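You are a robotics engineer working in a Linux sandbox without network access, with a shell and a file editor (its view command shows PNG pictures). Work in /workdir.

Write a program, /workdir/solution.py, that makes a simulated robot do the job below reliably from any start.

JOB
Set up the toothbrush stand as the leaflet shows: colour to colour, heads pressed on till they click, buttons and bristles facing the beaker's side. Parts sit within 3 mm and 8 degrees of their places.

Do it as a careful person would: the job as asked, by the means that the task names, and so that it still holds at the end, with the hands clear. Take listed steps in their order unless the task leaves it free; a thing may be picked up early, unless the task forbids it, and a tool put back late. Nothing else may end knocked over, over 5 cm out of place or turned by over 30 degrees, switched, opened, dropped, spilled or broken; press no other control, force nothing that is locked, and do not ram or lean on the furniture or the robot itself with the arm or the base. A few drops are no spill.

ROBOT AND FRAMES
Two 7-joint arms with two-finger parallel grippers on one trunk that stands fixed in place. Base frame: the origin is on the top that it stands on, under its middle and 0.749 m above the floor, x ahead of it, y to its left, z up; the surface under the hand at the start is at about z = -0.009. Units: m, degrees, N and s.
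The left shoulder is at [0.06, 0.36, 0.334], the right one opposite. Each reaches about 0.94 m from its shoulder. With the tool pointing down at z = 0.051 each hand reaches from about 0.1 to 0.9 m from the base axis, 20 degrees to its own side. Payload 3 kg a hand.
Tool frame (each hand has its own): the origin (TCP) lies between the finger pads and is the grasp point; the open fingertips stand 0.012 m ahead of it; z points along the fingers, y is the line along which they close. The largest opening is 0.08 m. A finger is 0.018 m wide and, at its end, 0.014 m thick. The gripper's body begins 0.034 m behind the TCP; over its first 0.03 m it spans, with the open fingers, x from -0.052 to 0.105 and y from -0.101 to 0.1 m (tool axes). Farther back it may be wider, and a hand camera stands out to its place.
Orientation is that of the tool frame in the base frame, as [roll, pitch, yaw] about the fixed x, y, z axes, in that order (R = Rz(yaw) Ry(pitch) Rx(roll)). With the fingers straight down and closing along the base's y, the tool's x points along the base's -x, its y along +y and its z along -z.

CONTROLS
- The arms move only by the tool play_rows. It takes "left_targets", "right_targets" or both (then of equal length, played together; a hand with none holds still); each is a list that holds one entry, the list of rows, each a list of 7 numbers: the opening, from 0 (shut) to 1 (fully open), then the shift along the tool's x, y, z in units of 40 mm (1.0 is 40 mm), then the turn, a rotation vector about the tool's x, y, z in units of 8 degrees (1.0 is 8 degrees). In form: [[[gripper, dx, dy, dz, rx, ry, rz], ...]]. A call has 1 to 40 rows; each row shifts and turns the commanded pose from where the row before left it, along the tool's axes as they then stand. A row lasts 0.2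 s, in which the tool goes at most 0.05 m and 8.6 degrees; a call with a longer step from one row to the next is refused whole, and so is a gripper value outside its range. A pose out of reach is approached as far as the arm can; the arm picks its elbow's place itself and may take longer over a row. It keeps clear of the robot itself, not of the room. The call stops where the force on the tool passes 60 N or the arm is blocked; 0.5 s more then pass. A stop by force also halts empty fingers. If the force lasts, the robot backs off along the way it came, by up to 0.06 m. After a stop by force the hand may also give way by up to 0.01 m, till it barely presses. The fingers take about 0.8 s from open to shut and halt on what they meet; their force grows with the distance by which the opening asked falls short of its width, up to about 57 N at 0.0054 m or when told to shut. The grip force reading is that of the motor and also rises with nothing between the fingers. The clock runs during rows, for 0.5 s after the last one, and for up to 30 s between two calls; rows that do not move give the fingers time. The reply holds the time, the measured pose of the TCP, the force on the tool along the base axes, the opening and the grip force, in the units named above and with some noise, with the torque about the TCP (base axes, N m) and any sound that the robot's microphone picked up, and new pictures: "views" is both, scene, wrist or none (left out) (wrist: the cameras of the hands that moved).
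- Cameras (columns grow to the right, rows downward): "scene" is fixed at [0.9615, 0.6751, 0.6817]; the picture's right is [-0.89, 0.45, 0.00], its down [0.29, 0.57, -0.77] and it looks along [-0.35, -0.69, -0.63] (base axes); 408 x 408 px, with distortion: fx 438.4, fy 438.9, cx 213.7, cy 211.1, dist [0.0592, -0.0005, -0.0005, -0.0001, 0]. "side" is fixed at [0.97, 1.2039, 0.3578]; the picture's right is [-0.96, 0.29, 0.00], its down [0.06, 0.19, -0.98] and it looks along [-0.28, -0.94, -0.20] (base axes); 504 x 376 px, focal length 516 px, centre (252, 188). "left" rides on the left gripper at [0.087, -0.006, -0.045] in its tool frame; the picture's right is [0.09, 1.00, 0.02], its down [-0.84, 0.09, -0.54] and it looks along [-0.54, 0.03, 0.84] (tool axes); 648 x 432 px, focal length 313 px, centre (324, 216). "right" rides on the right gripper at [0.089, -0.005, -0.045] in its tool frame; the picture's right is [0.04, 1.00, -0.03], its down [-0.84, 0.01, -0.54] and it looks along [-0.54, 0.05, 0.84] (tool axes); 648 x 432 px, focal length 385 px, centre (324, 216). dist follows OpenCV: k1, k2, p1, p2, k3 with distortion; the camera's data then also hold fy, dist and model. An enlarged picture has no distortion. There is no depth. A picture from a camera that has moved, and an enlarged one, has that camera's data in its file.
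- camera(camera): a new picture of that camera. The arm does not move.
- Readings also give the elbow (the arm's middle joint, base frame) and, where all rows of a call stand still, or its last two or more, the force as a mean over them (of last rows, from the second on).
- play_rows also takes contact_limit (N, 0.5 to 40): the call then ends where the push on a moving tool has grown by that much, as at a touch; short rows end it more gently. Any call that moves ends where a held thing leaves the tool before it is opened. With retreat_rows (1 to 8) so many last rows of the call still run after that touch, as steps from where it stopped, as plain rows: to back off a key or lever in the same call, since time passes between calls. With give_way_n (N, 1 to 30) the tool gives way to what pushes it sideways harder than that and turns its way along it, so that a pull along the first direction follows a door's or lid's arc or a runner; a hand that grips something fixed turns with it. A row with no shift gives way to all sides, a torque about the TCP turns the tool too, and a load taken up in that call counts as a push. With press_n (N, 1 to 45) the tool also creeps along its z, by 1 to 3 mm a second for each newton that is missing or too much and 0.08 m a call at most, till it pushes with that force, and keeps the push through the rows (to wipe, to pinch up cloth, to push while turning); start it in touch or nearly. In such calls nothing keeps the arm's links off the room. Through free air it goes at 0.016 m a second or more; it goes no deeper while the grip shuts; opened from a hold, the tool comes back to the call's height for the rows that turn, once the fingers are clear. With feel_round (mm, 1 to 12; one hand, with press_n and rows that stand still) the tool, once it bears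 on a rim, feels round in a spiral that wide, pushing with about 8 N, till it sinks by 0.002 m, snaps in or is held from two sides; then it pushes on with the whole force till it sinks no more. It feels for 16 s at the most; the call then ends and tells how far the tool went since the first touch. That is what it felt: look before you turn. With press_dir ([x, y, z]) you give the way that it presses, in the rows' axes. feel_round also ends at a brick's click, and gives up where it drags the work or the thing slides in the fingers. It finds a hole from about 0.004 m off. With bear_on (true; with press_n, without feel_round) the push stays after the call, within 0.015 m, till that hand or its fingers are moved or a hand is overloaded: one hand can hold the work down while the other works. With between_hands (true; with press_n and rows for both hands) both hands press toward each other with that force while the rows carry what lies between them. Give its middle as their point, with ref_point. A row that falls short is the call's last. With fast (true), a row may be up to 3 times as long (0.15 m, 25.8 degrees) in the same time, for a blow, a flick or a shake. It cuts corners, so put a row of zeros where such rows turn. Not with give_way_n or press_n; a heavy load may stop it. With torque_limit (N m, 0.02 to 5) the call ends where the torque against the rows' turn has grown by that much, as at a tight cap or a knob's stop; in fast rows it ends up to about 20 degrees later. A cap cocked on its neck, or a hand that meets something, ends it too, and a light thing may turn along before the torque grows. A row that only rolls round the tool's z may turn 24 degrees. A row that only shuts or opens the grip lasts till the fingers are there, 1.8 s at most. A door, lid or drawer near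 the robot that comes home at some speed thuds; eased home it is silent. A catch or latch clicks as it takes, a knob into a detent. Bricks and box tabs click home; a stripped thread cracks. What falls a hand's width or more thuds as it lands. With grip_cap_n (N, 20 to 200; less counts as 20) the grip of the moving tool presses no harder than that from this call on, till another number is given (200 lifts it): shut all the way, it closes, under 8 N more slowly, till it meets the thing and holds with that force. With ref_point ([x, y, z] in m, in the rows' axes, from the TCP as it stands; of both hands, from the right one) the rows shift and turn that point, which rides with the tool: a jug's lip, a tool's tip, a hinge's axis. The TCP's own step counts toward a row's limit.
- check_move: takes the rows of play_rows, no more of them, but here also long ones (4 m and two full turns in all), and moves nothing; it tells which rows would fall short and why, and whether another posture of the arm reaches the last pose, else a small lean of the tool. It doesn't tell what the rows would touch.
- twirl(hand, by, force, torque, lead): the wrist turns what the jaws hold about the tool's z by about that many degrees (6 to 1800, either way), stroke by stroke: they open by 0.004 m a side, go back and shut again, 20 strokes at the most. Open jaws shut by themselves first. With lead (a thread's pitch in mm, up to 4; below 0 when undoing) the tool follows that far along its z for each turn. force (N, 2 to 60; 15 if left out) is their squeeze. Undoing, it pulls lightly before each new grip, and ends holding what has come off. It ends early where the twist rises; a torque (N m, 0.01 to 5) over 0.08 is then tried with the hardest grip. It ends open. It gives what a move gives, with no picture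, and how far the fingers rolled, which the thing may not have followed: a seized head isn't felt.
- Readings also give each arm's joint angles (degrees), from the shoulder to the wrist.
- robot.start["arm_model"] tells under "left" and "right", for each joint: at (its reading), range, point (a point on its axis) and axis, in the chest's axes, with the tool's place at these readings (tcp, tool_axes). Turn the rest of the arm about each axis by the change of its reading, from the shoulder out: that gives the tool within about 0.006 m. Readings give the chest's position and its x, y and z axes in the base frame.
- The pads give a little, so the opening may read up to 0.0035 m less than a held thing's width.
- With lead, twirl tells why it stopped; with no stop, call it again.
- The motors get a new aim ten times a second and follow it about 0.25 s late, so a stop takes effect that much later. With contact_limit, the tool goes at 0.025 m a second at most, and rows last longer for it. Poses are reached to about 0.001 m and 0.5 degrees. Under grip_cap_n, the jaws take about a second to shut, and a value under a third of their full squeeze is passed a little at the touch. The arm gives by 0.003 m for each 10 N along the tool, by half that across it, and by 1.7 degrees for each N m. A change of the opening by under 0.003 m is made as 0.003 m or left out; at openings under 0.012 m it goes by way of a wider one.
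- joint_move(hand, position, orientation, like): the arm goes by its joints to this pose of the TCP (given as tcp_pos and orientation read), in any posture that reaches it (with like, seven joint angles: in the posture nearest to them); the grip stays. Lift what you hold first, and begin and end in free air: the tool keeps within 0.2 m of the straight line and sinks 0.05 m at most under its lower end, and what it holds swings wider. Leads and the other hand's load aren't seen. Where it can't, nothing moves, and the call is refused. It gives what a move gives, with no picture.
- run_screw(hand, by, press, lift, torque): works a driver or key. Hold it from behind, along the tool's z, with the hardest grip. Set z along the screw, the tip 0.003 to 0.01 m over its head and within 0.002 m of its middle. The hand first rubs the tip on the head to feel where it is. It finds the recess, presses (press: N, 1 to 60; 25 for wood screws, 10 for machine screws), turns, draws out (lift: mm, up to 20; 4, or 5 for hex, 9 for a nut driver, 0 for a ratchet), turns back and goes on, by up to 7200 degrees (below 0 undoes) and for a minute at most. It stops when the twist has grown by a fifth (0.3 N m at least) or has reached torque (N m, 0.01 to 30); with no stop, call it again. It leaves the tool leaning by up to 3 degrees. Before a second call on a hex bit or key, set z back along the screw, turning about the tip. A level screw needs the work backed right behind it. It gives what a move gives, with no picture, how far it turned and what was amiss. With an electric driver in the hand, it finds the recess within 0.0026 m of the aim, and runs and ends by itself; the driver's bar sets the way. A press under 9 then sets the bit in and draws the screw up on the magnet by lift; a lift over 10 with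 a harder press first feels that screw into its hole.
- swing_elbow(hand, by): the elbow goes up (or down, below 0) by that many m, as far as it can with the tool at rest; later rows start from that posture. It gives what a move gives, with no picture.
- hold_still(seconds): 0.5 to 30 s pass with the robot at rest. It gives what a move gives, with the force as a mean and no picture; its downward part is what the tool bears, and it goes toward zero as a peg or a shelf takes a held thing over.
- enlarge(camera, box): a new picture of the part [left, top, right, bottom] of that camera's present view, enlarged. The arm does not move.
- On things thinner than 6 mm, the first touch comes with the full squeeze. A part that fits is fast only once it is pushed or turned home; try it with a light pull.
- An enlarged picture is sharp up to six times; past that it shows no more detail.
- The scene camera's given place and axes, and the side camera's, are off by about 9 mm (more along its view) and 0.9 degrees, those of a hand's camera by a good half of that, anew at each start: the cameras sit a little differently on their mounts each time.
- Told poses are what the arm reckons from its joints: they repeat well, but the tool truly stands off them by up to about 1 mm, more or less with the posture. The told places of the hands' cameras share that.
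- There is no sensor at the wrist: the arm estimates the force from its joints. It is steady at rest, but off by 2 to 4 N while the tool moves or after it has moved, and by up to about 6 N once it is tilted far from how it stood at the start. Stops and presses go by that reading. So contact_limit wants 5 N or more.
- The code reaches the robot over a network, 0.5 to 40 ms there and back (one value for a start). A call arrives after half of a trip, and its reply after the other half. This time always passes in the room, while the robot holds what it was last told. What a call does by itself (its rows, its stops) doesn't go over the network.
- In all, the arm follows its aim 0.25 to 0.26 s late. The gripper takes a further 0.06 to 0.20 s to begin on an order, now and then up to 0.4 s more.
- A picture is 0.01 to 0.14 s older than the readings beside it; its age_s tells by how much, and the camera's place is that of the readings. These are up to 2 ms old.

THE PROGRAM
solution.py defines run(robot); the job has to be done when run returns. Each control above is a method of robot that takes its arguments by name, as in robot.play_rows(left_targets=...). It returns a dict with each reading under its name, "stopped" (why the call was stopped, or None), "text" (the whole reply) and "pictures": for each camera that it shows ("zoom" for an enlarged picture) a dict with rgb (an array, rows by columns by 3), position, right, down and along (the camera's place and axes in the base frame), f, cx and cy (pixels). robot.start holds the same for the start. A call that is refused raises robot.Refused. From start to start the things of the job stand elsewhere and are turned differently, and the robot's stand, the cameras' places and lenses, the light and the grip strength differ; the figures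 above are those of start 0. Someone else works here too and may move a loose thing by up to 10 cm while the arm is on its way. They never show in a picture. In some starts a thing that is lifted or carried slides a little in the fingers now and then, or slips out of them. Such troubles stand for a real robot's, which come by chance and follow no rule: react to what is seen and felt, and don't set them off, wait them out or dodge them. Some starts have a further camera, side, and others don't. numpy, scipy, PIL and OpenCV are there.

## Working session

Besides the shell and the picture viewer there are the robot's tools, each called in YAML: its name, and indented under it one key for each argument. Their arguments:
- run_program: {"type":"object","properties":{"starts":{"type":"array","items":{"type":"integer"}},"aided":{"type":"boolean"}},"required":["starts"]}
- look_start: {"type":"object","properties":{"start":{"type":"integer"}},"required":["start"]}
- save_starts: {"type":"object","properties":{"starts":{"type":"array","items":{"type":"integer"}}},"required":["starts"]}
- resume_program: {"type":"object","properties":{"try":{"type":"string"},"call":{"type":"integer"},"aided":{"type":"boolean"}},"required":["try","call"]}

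Start 0 reads:
clock: 0.0
left_tcp_pos: [0.5241, 0.266, 0.2448]
left_orientation: [180.0, 0.0, -180.0]
left_force: [0.0, 0.0, 0.0]
left_wrist_torque: [0.0, 0.0, 0.0]
left_width: 0.0799
left_gripper_force: 0.1
left_joint angles: [5.0, -5.8, 6.4, 139.4, 0.9, 46.4, 10.8]
left_elbow: [0.1088, 0.3471, 0.6569]
right_tcp_pos: [0.5371, -0.2453, 0.3359]
right_orientation: [-180.0, 0.0, 180.0]
right_force: [0.0, -0.1, 0.1]
right_wrist_torque: [0.02, -0.01, 0.01]
right_width: 0.0799
right_gripper_force: 0.0
right_joint angles: [6.8, -9.8, 6.5, 129.1, 1.3, 60.7, 12.6]
right_elbow: [0.085, -0.3481, 0.6591]
chest position: [0.0001, 0.0001, 0.334]
chest axes: [[1.0, 0.0, 0.0], [0.0, 1.0, 0.0], [0.0, 0.0, 1.0]]
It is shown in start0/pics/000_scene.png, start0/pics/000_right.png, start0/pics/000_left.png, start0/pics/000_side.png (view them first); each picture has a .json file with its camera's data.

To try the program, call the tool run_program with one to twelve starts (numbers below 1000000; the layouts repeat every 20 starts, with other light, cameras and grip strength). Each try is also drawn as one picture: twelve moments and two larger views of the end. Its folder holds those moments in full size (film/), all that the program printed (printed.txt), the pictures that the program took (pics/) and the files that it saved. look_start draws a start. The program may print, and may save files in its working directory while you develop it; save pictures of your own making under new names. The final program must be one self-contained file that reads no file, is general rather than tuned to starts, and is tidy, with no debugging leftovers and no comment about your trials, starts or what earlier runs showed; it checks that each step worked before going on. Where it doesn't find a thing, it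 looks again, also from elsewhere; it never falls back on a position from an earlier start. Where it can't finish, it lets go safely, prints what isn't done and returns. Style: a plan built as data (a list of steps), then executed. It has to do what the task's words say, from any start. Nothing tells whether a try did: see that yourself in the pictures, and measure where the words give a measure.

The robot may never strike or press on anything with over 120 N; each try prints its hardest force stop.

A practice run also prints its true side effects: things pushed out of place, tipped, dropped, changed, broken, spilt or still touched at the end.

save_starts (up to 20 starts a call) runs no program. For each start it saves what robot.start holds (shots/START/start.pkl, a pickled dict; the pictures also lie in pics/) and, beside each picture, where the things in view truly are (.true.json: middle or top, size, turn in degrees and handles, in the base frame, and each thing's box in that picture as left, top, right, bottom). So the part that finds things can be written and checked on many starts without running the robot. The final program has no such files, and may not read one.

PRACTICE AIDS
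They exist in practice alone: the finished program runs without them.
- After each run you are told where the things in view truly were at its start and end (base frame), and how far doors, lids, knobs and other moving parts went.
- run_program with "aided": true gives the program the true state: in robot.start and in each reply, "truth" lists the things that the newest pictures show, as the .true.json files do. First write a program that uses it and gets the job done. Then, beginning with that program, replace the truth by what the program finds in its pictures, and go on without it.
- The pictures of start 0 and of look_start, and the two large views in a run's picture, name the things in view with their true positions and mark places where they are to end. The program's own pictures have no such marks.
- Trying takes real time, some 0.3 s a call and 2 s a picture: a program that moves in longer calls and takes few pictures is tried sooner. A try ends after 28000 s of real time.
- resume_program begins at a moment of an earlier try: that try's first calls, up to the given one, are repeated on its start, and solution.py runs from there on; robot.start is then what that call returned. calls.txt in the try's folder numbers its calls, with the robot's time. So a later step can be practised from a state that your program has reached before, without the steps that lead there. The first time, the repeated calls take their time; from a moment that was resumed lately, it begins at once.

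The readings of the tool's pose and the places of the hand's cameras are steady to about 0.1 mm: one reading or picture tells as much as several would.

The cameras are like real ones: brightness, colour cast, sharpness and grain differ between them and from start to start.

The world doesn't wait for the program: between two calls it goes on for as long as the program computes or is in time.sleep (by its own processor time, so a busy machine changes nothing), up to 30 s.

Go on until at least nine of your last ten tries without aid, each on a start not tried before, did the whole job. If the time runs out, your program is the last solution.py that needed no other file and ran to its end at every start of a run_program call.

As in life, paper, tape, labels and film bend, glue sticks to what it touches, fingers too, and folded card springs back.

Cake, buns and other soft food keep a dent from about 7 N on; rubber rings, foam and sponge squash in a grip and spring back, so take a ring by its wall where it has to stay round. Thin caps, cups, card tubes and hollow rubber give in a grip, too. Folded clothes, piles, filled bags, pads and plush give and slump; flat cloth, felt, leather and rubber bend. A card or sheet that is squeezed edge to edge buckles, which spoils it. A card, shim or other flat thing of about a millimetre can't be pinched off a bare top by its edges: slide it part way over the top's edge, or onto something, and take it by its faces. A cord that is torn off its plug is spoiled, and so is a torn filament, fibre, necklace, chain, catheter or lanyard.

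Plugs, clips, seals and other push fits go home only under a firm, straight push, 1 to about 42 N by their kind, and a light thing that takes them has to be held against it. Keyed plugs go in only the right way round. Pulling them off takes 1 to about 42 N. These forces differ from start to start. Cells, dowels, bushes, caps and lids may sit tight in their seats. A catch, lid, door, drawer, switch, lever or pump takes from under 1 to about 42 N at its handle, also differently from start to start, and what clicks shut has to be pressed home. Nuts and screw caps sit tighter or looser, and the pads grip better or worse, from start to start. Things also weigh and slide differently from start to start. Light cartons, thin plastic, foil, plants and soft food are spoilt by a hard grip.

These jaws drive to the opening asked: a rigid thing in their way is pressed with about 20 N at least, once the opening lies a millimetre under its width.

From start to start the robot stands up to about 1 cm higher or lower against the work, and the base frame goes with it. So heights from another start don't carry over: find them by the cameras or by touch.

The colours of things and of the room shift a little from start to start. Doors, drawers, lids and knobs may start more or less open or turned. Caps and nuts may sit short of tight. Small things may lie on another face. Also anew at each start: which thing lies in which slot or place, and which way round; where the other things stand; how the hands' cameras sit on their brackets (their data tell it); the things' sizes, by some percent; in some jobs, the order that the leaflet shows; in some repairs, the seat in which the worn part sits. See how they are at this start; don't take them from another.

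```bash
cd /workdir; ls -laR . | head -50; cat start0/pics/*.json; nproc; free -g
```

```text
.:
total 16
drwxr-xr-x  4 agent agent 4096 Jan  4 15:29 .
drwxr-xr-x 22 root  root  4096 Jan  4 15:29 ..
drwxr-xr-x  2 agent agent 4096 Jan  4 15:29 pics
drwxr-xr-x  3 agent agent 4096 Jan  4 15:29 start0

./pics:
total 8
drwxr-xr-x 2 agent agent 4096 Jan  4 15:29 .
drwxr-xr-x 4 agent agent 4096 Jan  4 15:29 ..

./start0:
total 12
drwxr-xr-x 3 agent agent 4096 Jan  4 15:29 .
drwxr-xr-x 4 agent agent 4096 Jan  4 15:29 ..
drwxr-xr-x 2 agent agent 4096 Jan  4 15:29 pics

./start0/pics:
total 1332
drwxr-xr-x 2 agent agent   4096 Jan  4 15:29 .
drwxr-xr-x 3 agent agent   4096 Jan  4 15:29 ..
-rw-r--r-- 1 agent agent    198 Jan  1  1970 000_left.json
-rw-r--r-- 1 agent agent 340895 Jan  1  1970 000_left.png
-rw-r--r-- 1 agent agent    196 Jan  1  1970 000_right.json
-rw-r--r-- 1 agent agent 396181 Jan  1  1970 000_right.png
-rw-r--r-- 1 agent agent    276 Jan  1  1970 000_scene.json
-rw-r--r-- 1 agent agent 280791 Jan  1  1970 000_scene.png
-rw-r--r-- 1 agent agent    194 Jan  1  1970 000_side.json
-rw-r--r-- 1 agent agent 312043 Jan  1  1970 000_side.png
{"position": [0.4377, 0.2596, 0.2895], "right": [-0.0905, 0.9956, -0.025], "down": [0.8379, 0.0896, 0.5385], "along": [0.5383, 0.0278, -0.8422], "f": 313.2, "cx": 324.0, "cy": 216.0, "age_s": 0.019}{"position": [0.4474, -0.2499, 0.3811], "right": [-0.0343, 0.999, 0.0303], "down": [0.8411, 0.0125, 0.5408], "along": [0.5399, 0.044, -0.8406], "f": 384.8, "cx": 324.0, "cy": 216.0, "age_s": 0.04}{"position": [0.9615, 0.6751, 0.6817], "right": [-0.8929, 0.4502, 0.0], "down": [0.2854, 0.5661, -0.7734], "along": [-0.3482, -0.6906, -0.634], "f": 438.4, "cx": 213.7, "cy": 211.1, "fy": 438.9, "dist": [0.0592, -0.0005, -0.0005, -0.0001, 0], "model":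 "radial", "age_s": 0.11}{"position": [0.97, 1.2039, 0.3578], "right": [-0.958, 0.2869, 0.0], "down": [0.0563, 0.188, -0.9806], "along": [-0.2813, -0.9393, -0.1962], "f": 516.5, "cx": 252.0, "cy": 188.0, "age_s": 0.101}2
               total        used        free      shared  buff/cache   available
Mem:               3           0           3           0           0           3
Swap:              0           0           0
```

View /workdir/start0/pics/000_scene.png

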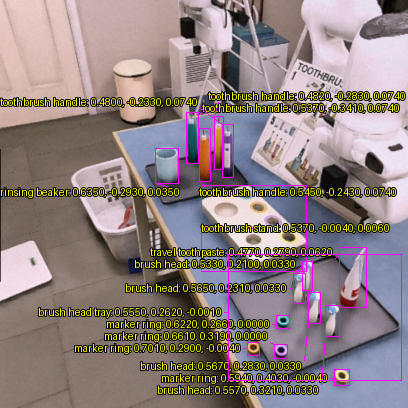

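View /workdir/start0/pics/000_right.png

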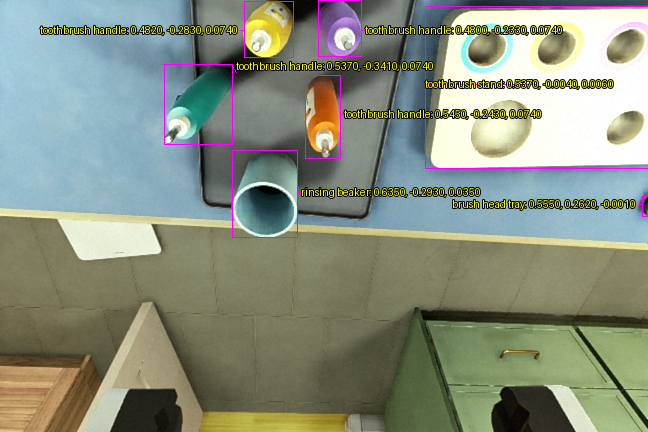

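View /workdir/start0/pics/000_left.png

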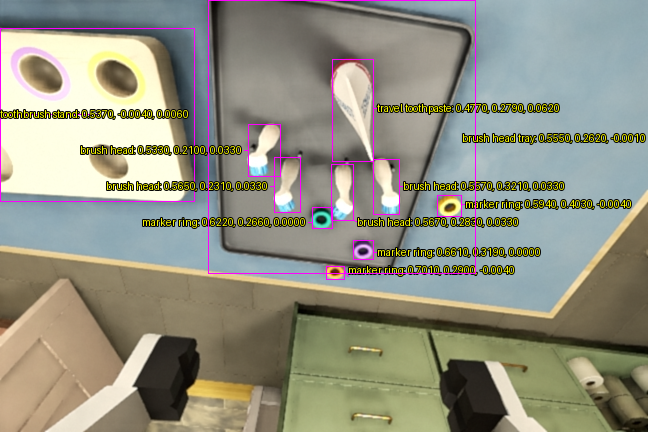

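View /workdir/start0/pics/000_side.png

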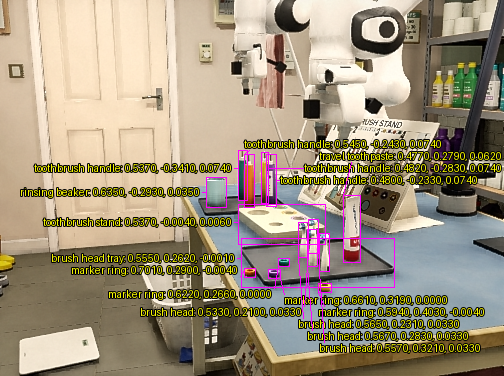

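save_starts:
  starts: [0,1,2,3,4,5,6,7,8,9,10,11,12,13,14,15,16,17,18,19]

```text
shots/0: start.pkl, pics/000_scene.true.json, pics/000_right.true.json, pics/000_left.true.json, pics/000_side.true.json
shots/1: start.pkl, pics/000_scene.true.json, pics/000_right.true.json, pics/000_left.true.json, pics/000_side.true.json
shots/2: start.pkl, pics/000_scene.true.json, pics/000_right.true.json, pics/000_left.true.json, pics/000_side.true.json
shots/3: start.pkl, pics/000_scene.true.json, pics/000_right.true.json, pics/000_left.true.json, pics/000_side.true.json
shots/4: start.pkl, pics/000_scene.true.json, pics/000_right.true.json, pics/000_left.true.json, pics/000_side.true.json
shots/5: start.pkl, pics/000_scene.true.json, pics/000_right.true.json, pics/000_left.true.json, pics/000_side.true.json
shots/6: start.pkl, pics/000_scene.true.json, pics/000_right.true.json, pics/000_left.true.json, pics/000_side.true.json
shots/7: start.pkl, pics/000_scene.true.json, pics/000_right.true.json, pics/000_left.true.json, pics/000_side.true.json
shots/8: start.pkl, pics/000_scene.true.json, pics/000_right.true.json, pics/000_left.true.json, pics/000_side.true.json
shots/9: start.pkl, pics/000_scene.true.json, pics/000_right.true.json, pics/000_left.true.json, pics/000_side.true.json
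shots/10: start.pkl, pics/000_scene.true.json, pics/000_right.true.json, pics/000_left.true.json, pics/000_side.true.json
shots/11: start.pkl, pics/000_scene.true.json, pics/000_right.true.json, pics/000_left.true.json, pics/000_side.true.json
shots/12: start.pkl, pics/000_scene.true.json, pics/000_right.true.json, pics/000_left.true.json, pics/000_side.true.json
shots/13: start.pkl, pics/000_scene.true.json, pics/000_right.true.json, pics/000_left.true.json, pics/000_side.true.json
shots/14: start.pkl, pics/000_scene.true.json, pics/000_right.true.json, pics/000_left.true.json, pics/000_side.true.json
shots/15: start.pkl, pics/000_scene.true.json, pics/000_right.true.json, pics/000_left.true.json, pics/000_side.true.json
shots/16: start.pkl, pics/000_scene.true.json, pics/000_right.true.json, pics/000_left.true.json, pics/000_side.true.json
shots/17: start.pkl, pics/000_scene.true.json, pics/000_right.true.json, pics/000_left.true.json, pics/000_side.true.json
shots/18: start.pkl, pics/000_scene.true.json, pics/000_right.true.json, pics/000_left.true.json, pics/000_side.true.json
shots/19: start.pkl, pics/000_scene.true.json, pics/000_right.true.json, pics/000_left.true.json, pics/000_side.true.json
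```

```bash
cd /workdir; ls -la shots/0 shots/0/pics; for f in shots/0/pics/*.true.json; do echo $f; cat $f; echo; done; python3 -c "
import pickle
d=pickle.load(open('shots/0/start.pkl','rb'))
for k,v in d.items():
    if k=='pictures':
        for c,p in v.items(): print(c,{a:(b.shape if hasattr(b,'shape') else b) for a,b in p.items()})
    else: print(k,repr(v))
"; python3 -V; pip list 2>/dev/null
```

```text
shots/0:
total 2704
drwxr-xr-x  3 agent agent    4096 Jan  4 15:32 .
drwxr-xr-x 22 agent agent    4096 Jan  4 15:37 ..
drwxr-xr-x  2 agent agent    4096 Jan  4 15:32 pics
-rw-r--r--  1 agent agent 2752639 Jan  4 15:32 start.pkl

shots/0/pics:
total 1316
drwxr-xr-x 2 agent agent   4096 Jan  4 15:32 .
drwxr-xr-x 3 agent agent   4096 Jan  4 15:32 ..
-rw-r--r-- 1 agent agent    198 Jan  1  1970 000_left.json
-rw-r--r-- 1 agent agent 335342 Jan  1  1970 000_left.png
-rw-r--r-- 1 agent agent   2682 Jan  1  1970 000_left.true.json
-rw-r--r-- 1 agent agent    196 Jan  1  1970 000_right.json
-rw-r--r-- 1 agent agent 404414 Jan  1  1970 000_right.png
-rw-r--r-- 1 agent agent   2562 Jan  1  1970 000_right.true.json
-rw-r--r-- 1 agent agent    276 Jan  1  1970 000_scene.json
-rw-r--r-- 1 agent agent 262951 Jan  1  1970 000_scene.png
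-rw-r--r-- 1 agent agent   2833 Jan  1  1970 000_scene.true.json
-rw-r--r-- 1 agent agent    194 Jan  1  1970 000_side.json
-rw-r--r-- 1 agent agent 297765 Jan  1  1970 000_side.png
-rw-r--r-- 1 agent agent   2833 Jan  1  1970 000_side.true.json
shots/0/pics/000_left.true.json
{"time_s": 0.0, "things": [{"name": "toothbrush stand", "centre": [0.537, -0.004, 0.006], "size": [0.257, 0.145, 0.03], "yaw": 92.0, "tilt": 0, "foot_top_z": [-0.009, 0.021], "box": [0, 28, 194, 201]}, {"name": "toothbrush handle", "centre": [0.537, -0.341, 0.074], "size": [0.03, 0.026, 0.157], "yaw": -21.0, "tilt": 0, "foot_top_z": [-0.005, 0.152]}, {"name": "marker ring", "centre": [0.622, 0.266, 0.0], "size": [0.022, 0.022, 0.01], "yaw": 173.0, "tilt": 0, "foot_top_z": [-0.005, 0.005], "box": [312, 207, 332, 228]}, {"name": "toothbrush handle", "centre": [0.545, -0.243, 0.074], "size": [0.03, 0.026, 0.157], "yaw": -22.0, "tilt": 0, "foot_top_z": [-0.005, 0.152]}, {"name": "marker ring", "centre": [0.701, 0.29, -0.004], "size": [0.022, 0.022, 0.01], "yaw": -178.0, "tilt": 0, "foot_top_z": [-0.009, 0.001], "box": [326, 266, 344, 279]}, {"name": "toothbrush handle", "centre": [0.48, -0.233, 0.074], "size": [0.03, 0.026, 0.157], "yaw": 146.0, "tilt": 0, "foot_top_z": [-0.005, 0.152]}, {"name": "marker ring", "centre": [0.661, 0.319, 0.0], "size": [0.022, 0.022, 0.01], "yaw": -179.0, "tilt": 0, "foot_top_z": [-0.005, 0.005], "box": [353, 240, 373, 259]}, {"name": "toothbrush handle", "centre": [0.482, -0.283, 0.074], "size": [0.03, 0.026, 0.157], "yaw": -124.0, "tilt": 0, "foot_top_z": [-0.005, 0.152]}, {"name": "marker ring", "centre": [0.594, 0.403, -0.004], "size": [0.022, 0.022, 0.01], "yaw": -95.0, "tilt": 0, "foot_top_z": [-0.009, 0.001], "box": [437, 195, 461, 216]}, {"name": "rinsing beaker",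 "centre": [0.635, -0.293, 0.035], "size": [0.06, 0.06, 0.08], "yaw": 137.0, "tilt": 0, "foot_top_z": [-0.005, 0.075]}, {"name": "travel toothpaste", "centre": [0.477, 0.279, 0.062], "size": [0.047, 0.032, 0.133], "yaw": 25.0, "tilt": 0, "foot_top_z": [-0.005, 0.128], "box": [332, 59, 373, 161]}, {"name": "brush head", "centre": [0.533, 0.21, 0.033], "size": [0.016, 0.019, 0.075], "yaw": 98.0, "tilt": 0, "foot_top_z": [-0.005, 0.07], "box": [248, 124, 280, 176]}, {"name": "brush head", "centre": [0.565, 0.231, 0.033], "size": [0.016, 0.019, 0.075], "yaw": 114.0, "tilt": 0, "foot_top_z": [-0.005, 0.07], "box": [274, 157, 300, 212]}, {"name": "brush head", "centre": [0.567, 0.283, 0.033], "size": [0.016, 0.019, 0.075], "yaw": 62.0, "tilt": 0, "foot_top_z": [-0.005, 0.07], "box": [331, 164, 353, 220]}, {"name": "brush head", "centre": [0.557, 0.321, 0.033], "size": [0.016, 0.019, 0.075], "yaw": 101.0, "tilt": 0, "foot_top_z": [-0.005, 0.07], "box": [373, 159, 399, 214]}, {"name": "brush head tray", "centre": [0.555, 0.262, -0.001], "size": [0.213, 0.265, 0.016], "yaw": 87.0, "tilt": 0, "foot_top_z": [-0.009, 0.007], "box": [208, 0, 475, 273]}]}
shots/0/pics/000_right.true.json
{"time_s": 0.0, "things": [{"name": "toothbrush stand", "centre": [0.537, -0.004, 0.006], "size": [0.257, 0.145, 0.03], "yaw": 92.0, "tilt": 0, "foot_top_z": [-0.009, 0.021], "box": [425, 6, 648, 168]}, {"name": "toothbrush handle", "centre": [0.537, -0.341, 0.074], "size": [0.03, 0.026, 0.157], "yaw": -21.0, "tilt": 0, "foot_top_z": [-0.005, 0.152], "box": [164, 64, 232, 144]}, {"name": "marker ring", "centre": [0.622, 0.266, 0.0], "size": [0.022, 0.022, 0.01], "yaw": 173.0, "tilt": 0, "foot_top_z": [-0.005, 0.005]}, {"name": "toothbrush handle", "centre": [0.545, -0.243, 0.074], "size": [0.03, 0.026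, 0.157], "yaw": -22.0, "tilt": 0, "foot_top_z": [-0.005, 0.152], "box": [305, 75, 340, 158]}, {"name": "marker ring", "centre": [0.701, 0.29, -0.004], "size": [0.022, 0.022, 0.01], "yaw": -178.0, "tilt": 0, "foot_top_z": [-0.009, 0.001]}, {"name": "toothbrush handle", "centre": [0.48, -0.233, 0.074], "size": [0.03, 0.026, 0.157], "yaw": 146.0, "tilt": 0, "foot_top_z": [-0.005, 0.152], "box": [318, 0, 361, 56]}, {"name": "marker ring", "centre": [0.661, 0.319, 0.0], "size": [0.022, 0.022, 0.01], "yaw": -179.0, "tilt": 0, "foot_top_z": [-0.005, 0.005]}, {"name": "toothbrush handle", "centre": [0.482, -0.283, 0.074], "size": [0.03, 0.026, 0.157], "yaw": -124.0, "tilt": 0, "foot_top_z": [-0.005, 0.152], "box": [244, 1, 293, 57]}, {"name": "marker ring", "centre": [0.594, 0.403, -0.004], "size": [0.022, 0.022, 0.01], "yaw": -95.0, "tilt": 0, "foot_top_z": [-0.009, 0.001]}, {"name": "rinsing beaker", "centre": [0.635, -0.293, 0.035], "size": [0.06, 0.06, 0.08], "yaw": 137.0, "tilt": 0, "foot_top_z": [-0.005, 0.075], "box": [232, 150, 297, 237]}, {"name": "travel toothpaste", "centre": [0.477, 0.279, 0.062], "size": [0.047, 0.032, 0.133], "yaw": 25.0, "tilt": 0, "foot_top_z": [-0.005, 0.128]}, {"name": "brush head", "centre": [0.533, 0.21, 0.033], "size": [0.016, 0.019, 0.075], "yaw": 98.0, "tilt": 0, "foot_top_z": [-0.005, 0.07]}, {"name": "brush head", "centre": [0.565, 0.231, 0.033], "size": [0.016, 0.019, 0.075], "yaw": 114.0, "tilt": 0, "foot_top_z": [-0.005, 0.07]}, {"name": "brush head", "centre": [0.567, 0.283, 0.033], "size": [0.016, 0.019, 0.075], "yaw": 62.0, "tilt": 0, "foot_top_z": [-0.005, 0.07]}, {"name": "brush head", "centre": [0.557, 0.321, 0.033], "size": [0.016, 0.019, 0.075], "yaw": 101.0, "tilt": 0, "foot_top_z": [-0.005, 0.07]}, {"name": "brush head tray",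 "centre": [0.555, 0.262, -0.001], "size": [0.213, 0.265, 0.016], "yaw": 87.0, "tilt": 0, "foot_top_z": [-0.009, 0.007], "box": [642, 196, 648, 216]}]}
shots/0/pics/000_scene.true.json
{"time_s": 0.0, "things": [{"name": "toothbrush stand", "centre": [0.537, -0.004, 0.006], "size": [0.257, 0.145, 0.03], "yaw": 92.0, "tilt": 0, "foot_top_z": [-0.009, 0.021], "box": [201, 185, 306, 271]}, {"name": "toothbrush handle", "centre": [0.537, -0.341, 0.074], "size": [0.03, 0.026, 0.157], "yaw": -21.0, "tilt": 0, "foot_top_z": [-0.005, 0.152], "box": [186, 112, 198, 163]}, {"name": "marker ring", "centre": [0.622, 0.266, 0.0], "size": [0.022, 0.022, 0.01], "yaw": 173.0, "tilt": 0, "foot_top_z": [-0.005, 0.005], "box": [276, 315, 289, 328]}, {"name": "toothbrush handle", "centre": [0.545, -0.243, 0.074], "size": [0.03, 0.026, 0.157], "yaw": -22.0, "tilt": 0, "foot_top_z": [-0.005, 0.152], "box": [199, 128, 210, 181]}, {"name": "marker ring", "centre": [0.701, 0.29, -0.004], "size": [0.022, 0.022, 0.01], "yaw": -178.0, "tilt": 0, "foot_top_z": [-0.009, 0.001], "box": [247, 342, 259, 355]}, {"name": "toothbrush handle", "centre": [0.48, -0.233, 0.074], "size": [0.03, 0.026, 0.157], "yaw": 146.0, "tilt": 0, "foot_top_z": [-0.005, 0.152], "box": [222, 124, 233, 177]}, {"name": "marker ring", "centre": [0.661, 0.319, 0.0], "size": [0.022, 0.022, 0.01], "yaw": -179.0, "tilt": 0, "foot_top_z": [-0.005, 0.005], "box": [274, 344, 287, 358]}, {"name": "toothbrush handle", "centre": [0.482, -0.283, 0.074], "size": [0.03, 0.026, 0.157], "yaw": -124.0, "tilt": 0, "foot_top_z": [-0.005, 0.152], "box": [214, 116, 223, 169]}, {"name": "marker ring", "centre": [0.594, 0.403, -0.004], "size": [0.022, 0.022, 0.01], "yaw": -95.0, "tilt": 0, "foot_top_z": [-0.009, 0.001], "box": [334, 369, 349, 385]},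 {"name": "rinsing beaker", "centre": [0.635, -0.293, 0.035], "size": [0.06, 0.06, 0.08], "yaw": 137.0, "tilt": 0, "foot_top_z": [-0.005, 0.075], "box": [155, 148, 178, 183]}, {"name": "travel toothpaste", "centre": [0.477, 0.279, 0.062], "size": [0.047, 0.032, 0.133], "yaw": 25.0, "tilt": 0, "foot_top_z": [-0.005, 0.128], "box": [339, 247, 366, 307]}, {"name": "brush head", "centre": [0.533, 0.21, 0.033], "size": [0.016, 0.019, 0.075], "yaw": 98.0, "tilt": 0, "foot_top_z": [-0.005, 0.07], "box": [302, 261, 312, 290]}, {"name": "brush head", "centre": [0.565, 0.231, 0.033], "size": [0.016, 0.019, 0.075], "yaw": 114.0, "tilt": 0, "foot_top_z": [-0.005, 0.07], "box": [293, 273, 305, 303]}, {"name": "brush head", "centre": [0.567, 0.283, 0.033], "size": [0.016, 0.019, 0.075], "yaw": 62.0, "tilt": 0, "foot_top_z": [-0.005, 0.07], "box": [308, 292, 320, 323]}, {"name": "brush head", "centre": [0.557, 0.321, 0.033], "size": [0.016, 0.019, 0.075], "yaw": 101.0, "tilt": 0, "foot_top_z": [-0.005, 0.07], "box": [325, 305, 339, 336]}, {"name": "brush head tray", "centre": [0.555, 0.262, -0.001], "size": [0.213, 0.265, 0.016], "yaw": 87.0, "tilt": 0, "foot_top_z": [-0.009, 0.007], "box": [228, 254, 401, 380]}]}
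shots/0/pics/000_side.true.json
{"time_s": 0.0, "things": [{"name": "toothbrush stand", "centre": [0.537, -0.004, 0.006], "size": [0.257, 0.145, 0.03], "yaw": 92.0, "tilt": 0, "foot_top_z": [-0.009, 0.021], "box": [238, 204, 325, 244]}, {"name": "toothbrush handle", "centre": [0.537, -0.341, 0.074], "size": [0.03, 0.026, 0.157], "yaw": -21.0, "tilt": 0, "foot_top_z": [-0.005, 0.152], "box": [238, 150, 247, 200]}, {"name": "marker ring", "centre": [0.622, 0.266, 0.0], "size": [0.022, 0.022, 0.01], "yaw": 173.0, "tilt": 0, "foot_top_z": [-0.005, 0.005], "box": [278, 258, 289, 266]}, {"name": "toothbrush handle", "centre": [0.545, -0.243, 0.074], "size": [0.03, 0.026, 0.157], "yaw": -22.0, "tilt": 0, "foot_top_z": [-0.005, 0.152], "box": [244, 154, 254, 207]}, {"name": "marker ring", "centre": [0.701, 0.29, -0.004], "size": [0.022, 0.022, 0.01], "yaw": -178.0, "tilt": 0, "foot_top_z": [-0.009, 0.001], "box": [244, 268, 255, 277]}, {"name": "toothbrush handle", "centre": [0.48, -0.233, 0.074], "size": [0.03, 0.026, 0.157], "yaw": 146.0, "tilt": 0, "foot_top_z": [-0.005, 0.152], "box": [266, 154, 276, 206]}, {"name": "marker ring", "centre": [0.661, 0.319, 0.0], "size": [0.022, 0.022, 0.01], "yaw": -179.0, "tilt": 0, "foot_top_z": [-0.005, 0.005], "box": [268, 269, 280, 278]}, {"name": "toothbrush handle", "centre": [0.482, -0.283, 0.074], "size": [0.03, 0.026, 0.157], "yaw": -124.0, "tilt": 0, "foot_top_z": [-0.005, 0.152], "box": [261, 152, 268, 203]}, {"name": "marker ring", "centre": [0.594, 0.403, -0.004], "size": [0.022, 0.022, 0.01], "yaw": -95.0, "tilt": 0, "foot_top_z": [-0.009, 0.001], "box": [318, 283, 331, 292]}, {"name": "rinsing beaker", "centre": [0.635, -0.293, 0.035], "size": [0.06, 0.06, 0.08], "yaw": 137.0, "tilt": 0, "foot_top_z": [-0.005, 0.075], "box": [206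, 177, 226, 207]}, {"name": "travel toothpaste", "centre": [0.477, 0.279, 0.062], "size": [0.047, 0.032, 0.133], "yaw": 25.0, "tilt": 0, "foot_top_z": [-0.005, 0.128], "box": [343, 195, 360, 262]}, {"name": "brush head", "centre": [0.533, 0.21, 0.033], "size": [0.016, 0.019, 0.075], "yaw": 98.0, "tilt": 0, "foot_top_z": [-0.005, 0.07], "box": [308, 219, 318, 253]}, {"name": "brush head", "centre": [0.565, 0.231, 0.033], "size": [0.016, 0.019, 0.075], "yaw": 114.0, "tilt": 0, "foot_top_z": [-0.005, 0.07], "box": [298, 222, 308, 257]}, {"name": "brush head", "centre": [0.567, 0.283, 0.033], "size": [0.016, 0.019, 0.075], "yaw": 62.0, "tilt": 0, "foot_top_z": [-0.005, 0.07], "box": [307, 229, 317, 266]}, {"name": "brush head", "centre": [0.557, 0.321, 0.033], "size": [0.016, 0.019, 0.075], "yaw": 101.0, "tilt": 0, "foot_top_z": [-0.005, 0.07], "box": [319, 233, 329, 271]}, {"name": "brush head tray", "centre": [0.555, 0.262, -0.001], "size": [0.213, 0.265, 0.016], "yaw": 87.0, "tilt": 0, "foot_top_z": [-0.009, 0.007], "box": [241, 238, 394, 287]}]}
stopped None
text 'clock: 0.0\nleft_tcp_pos: [0.5241, 0.266, 0.2448]\nleft_orientation: [180.0, 0.0, -180.0]\nleft_force: [0.0, 0.0, 0.0]\nleft_wrist_torque: [0.0, 0.0, 0.0]\nleft_width: 0.0799\nleft_gripper_force: 0.1\nleft_joint angles: [5.0, -5.8, 6.4, 139.4, 0.9, 46.4, 10.8]\nleft_elbow: [0.1088, 0.3471, 0.6569]\nright_tcp_pos: [0.5371, -0.2453, 0.3359]\nright_orientation: [-180.0, 0.0, 180.0]\nright_force: [0.0, -0.1, 0.1]\nright_wrist_torque: [0.02, -0.01, 0.01]\nright_width: 0.0799\nright_gripper_force: 0.0\nright_joint angles: [6.8, -9.8, 6.5, 129.1, 1.3, 60.7, 12.6]\nright_elbow: [0.085, -0.3481, 0.6591]\nchest position: [0.0001, 0.0001, 0.334]\nchest axes: [[1.0, 0.0, 0.0], [0.0, 1.0, 0.0], [0.0, 0.0, 1.0]]'
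clock 0.0
left_tcp_pos [0.5241, 0.266, 0.2448]
left_orientation [180.0, 0.0, -180.0]
left_force [0.0, 0.0, 0.0]
left_wrist_torque [0.0, 0.0, 0.0]
left_width 0.0799
left_gripper_force 0.1
left_joint angles [5.0, -5.8, 6.4, 139.4, 0.9, 46.4, 10.8]
left_elbow [0.1088, 0.3471, 0.6569]
right_tcp_pos [0.5371, -0.2453, 0.3359]
right_orientation [-180.0, 0.0, 180.0]
right_force [0.0, -0.1, 0.1]
right_wrist_torque [0.02, -0.01, 0.01]
right_width 0.0799
right_gripper_force 0.0
right_joint angles [6.8, -9.8, 6.5, 129.1, 1.3, 60.7, 12.6]
right_elbow [0.085, -0.3481, 0.6591]
chest position [0.0001, 0.0001, 0.334]
chest axes [[1.0, 0.0, 0.0], [0.0, 1.0, 0.0], [0.0, 0.0, 1.0]]
scene {'position': (3,), 'right': (3,), 'down': (3,), 'along': (3,), 'f': 438.4, 'cx': 213.7, 'cy': 211.1, 'fy': 438.9, 'dist': (5,), 'model': 'radial', 'age_s': 0.11, 'rgb': (408, 408, 3)}
right {'position': (3,), 'right': (3,), 'down': (3,), 'along': (3,), 'f': 384.8, 'cx': 324.0, 'cy': 216.0, 'age_s': 0.04, 'rgb': (432, 648, 3)}
left {'position': (3,), 'right': (3,), 'down': (3,), 'along': (3,), 'f': 313.2, 'cx': 324.0, 'cy': 216.0, 'age_s': 0.019, 'rgb': (432, 648, 3)}
side {'position': (3,), 'right': (3,), 'down': (3,), 'along': (3,), 'f': 516.5, 'cx': 252.0, 'cy': 188.0, 'age_s': 0.101, 'rgb': (376, 504, 3)}
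arm_model {'left': {'at': [5.05, -5.8, 6.36, 139.36, 0.89, 46.39, 10.78], 'range': [[-164.0, 164.0], [-99.0, 99.0], [-164.0, 164.0], [6.0, 174.0], [-164.0, 164.0], [-33.0, 179.0], [-209.0, 119.0]], 'point': [[0.06, 0.36, 0.0], [0.06, 0.36, 0.0], [0.0282, 0.3628, 0.3144], [0.1086, 0.3465, 0.3227], [0.4375, 0.2827, 0.1177], [0.4375, 0.2827, 0.1177], [0.524, 0.2662, 0.0107]], 'axis': [[0.0, 0.0, -1.0], [0.088, 0.9961, 0.0], [0.1007, -0.0089, -0.9949], [0.1973, 0.9803, 0.0112], [-0.7116, 0.1353, 0.6895], [0.1868, 0.9824, 0.0], [-0.0003, 0.0001, 1.0]], 'slides': [False, False, False, False, False, False, False], 'tcp': [0.524, 0.2662, -0.0893], 'tool_axes': [[-1.0, -0.0003, -0.0003], [-0.0003, 1.0, -0.0001], [0.0003, -0.0001, -1.0]]}, 'right': {'at': [6.8, -9.85, 6.47, 129.14, 1.26, 60.69, 12.56], 'range': [[-164.0, 164.0], [-99.0, 99.0], [-164.0, 164.0], [6.0, 174.0], [-164.0, 164.0], [-33.0, 179.0], [-209.0, 119.0]], 'point': [[0.06, -0.36, 0.0], [0.06, -0.36, 0.0], [0.0063, -0.3664, 0.3114], [0.0854, -0.3476, 0.3254], [0.4512, -0.2643, 0.2091], [0.4512, -0.2643, 0.2091], [0.537, -0.2452, 0.102]], 'axis': [[0.0, 0.0, 1.0], [-0.1183, 0.993, 0.0], [-0.1699, -0.0202, 0.9853], [-0.2278, 0.9735, -0.0193], [0.8508, 0.1894, -0.4901], [-0.2173, 0.9761, -0.0002], [-0.0006, -0.0003, -1.0]], 'slides': [False, False, False, False, False, False, False], 'tcp': [0.537, -0.2453, 0.002], 'tool_axes': [[-1.0, 0.0002, 0.0006], [0.0002, 1.0, -0.0003], [-0.0006, -0.0003, -1.0]]}}
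Python 3.13.15
```

```bash
cd /workdir; python3 -c "
import numpy, scipy, cv2, PIL; print(numpy.__version__, scipy.__version__, cv2.__version__, PIL.__version__)
try:
    import matplotlib; print('mpl')
except Exception as e: print(e)
"
mkdir -p v; cat > mont.py <<'E'
import sys, cv2, numpy as np
def mont(ims, cols, scale=1.0, labels=None):
    ims=[cv2.resize(i,None,fx=scale,fy=scale,interpolation=cv2.INTER_CUBIC if scale>1 else cv2.INTER_AREA) if scale!=1 else i.copy() for i in ims]
    h=max(i.shape[0] for i in ims); w=max(i.shape[1] for i in ims)
    rows=(len(ims)+cols-1)//cols
    out=np.zeros((rows*h,cols*w,3),np.uint8)
    for k,i in enumerate(ims):
        if i.ndim==2: i=cv2.cvtColor(i,cv2.COLOR_GRAY2BGR)
        if labels: cv2.putText(i,str(labels[k]),(3,14),0,0.5,(0,0,255),1)
        out[k//cols*h:k//cols*h+i.shape[0],k%cols*w:k%cols*w+i.shape[1]]=i
    return out
if __name__=='__main__':
    out,cols,scale=sys.argv[1],int(sys.argv[2]),float(sys.argv[3])
    fs=sys.argv[4:]
    cv2.imwrite(out,mont([cv2.imread(f) for f in fs],cols,scale,[f[-28:] for f in fs]))
E
python3 mont.py v/a.png 1 3 shots/0/pics/000_scene.png
python3 mont.py v/b.png 4 1 $(for i in 0 1 2 3 4 5 6 7 8 9 10 11; do echo shots/$i/pics/000_scene.png; done)
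```

```text
2.3.5 1.16.1 4.12.0 12.3.0
No module named 'matplotlib'
```

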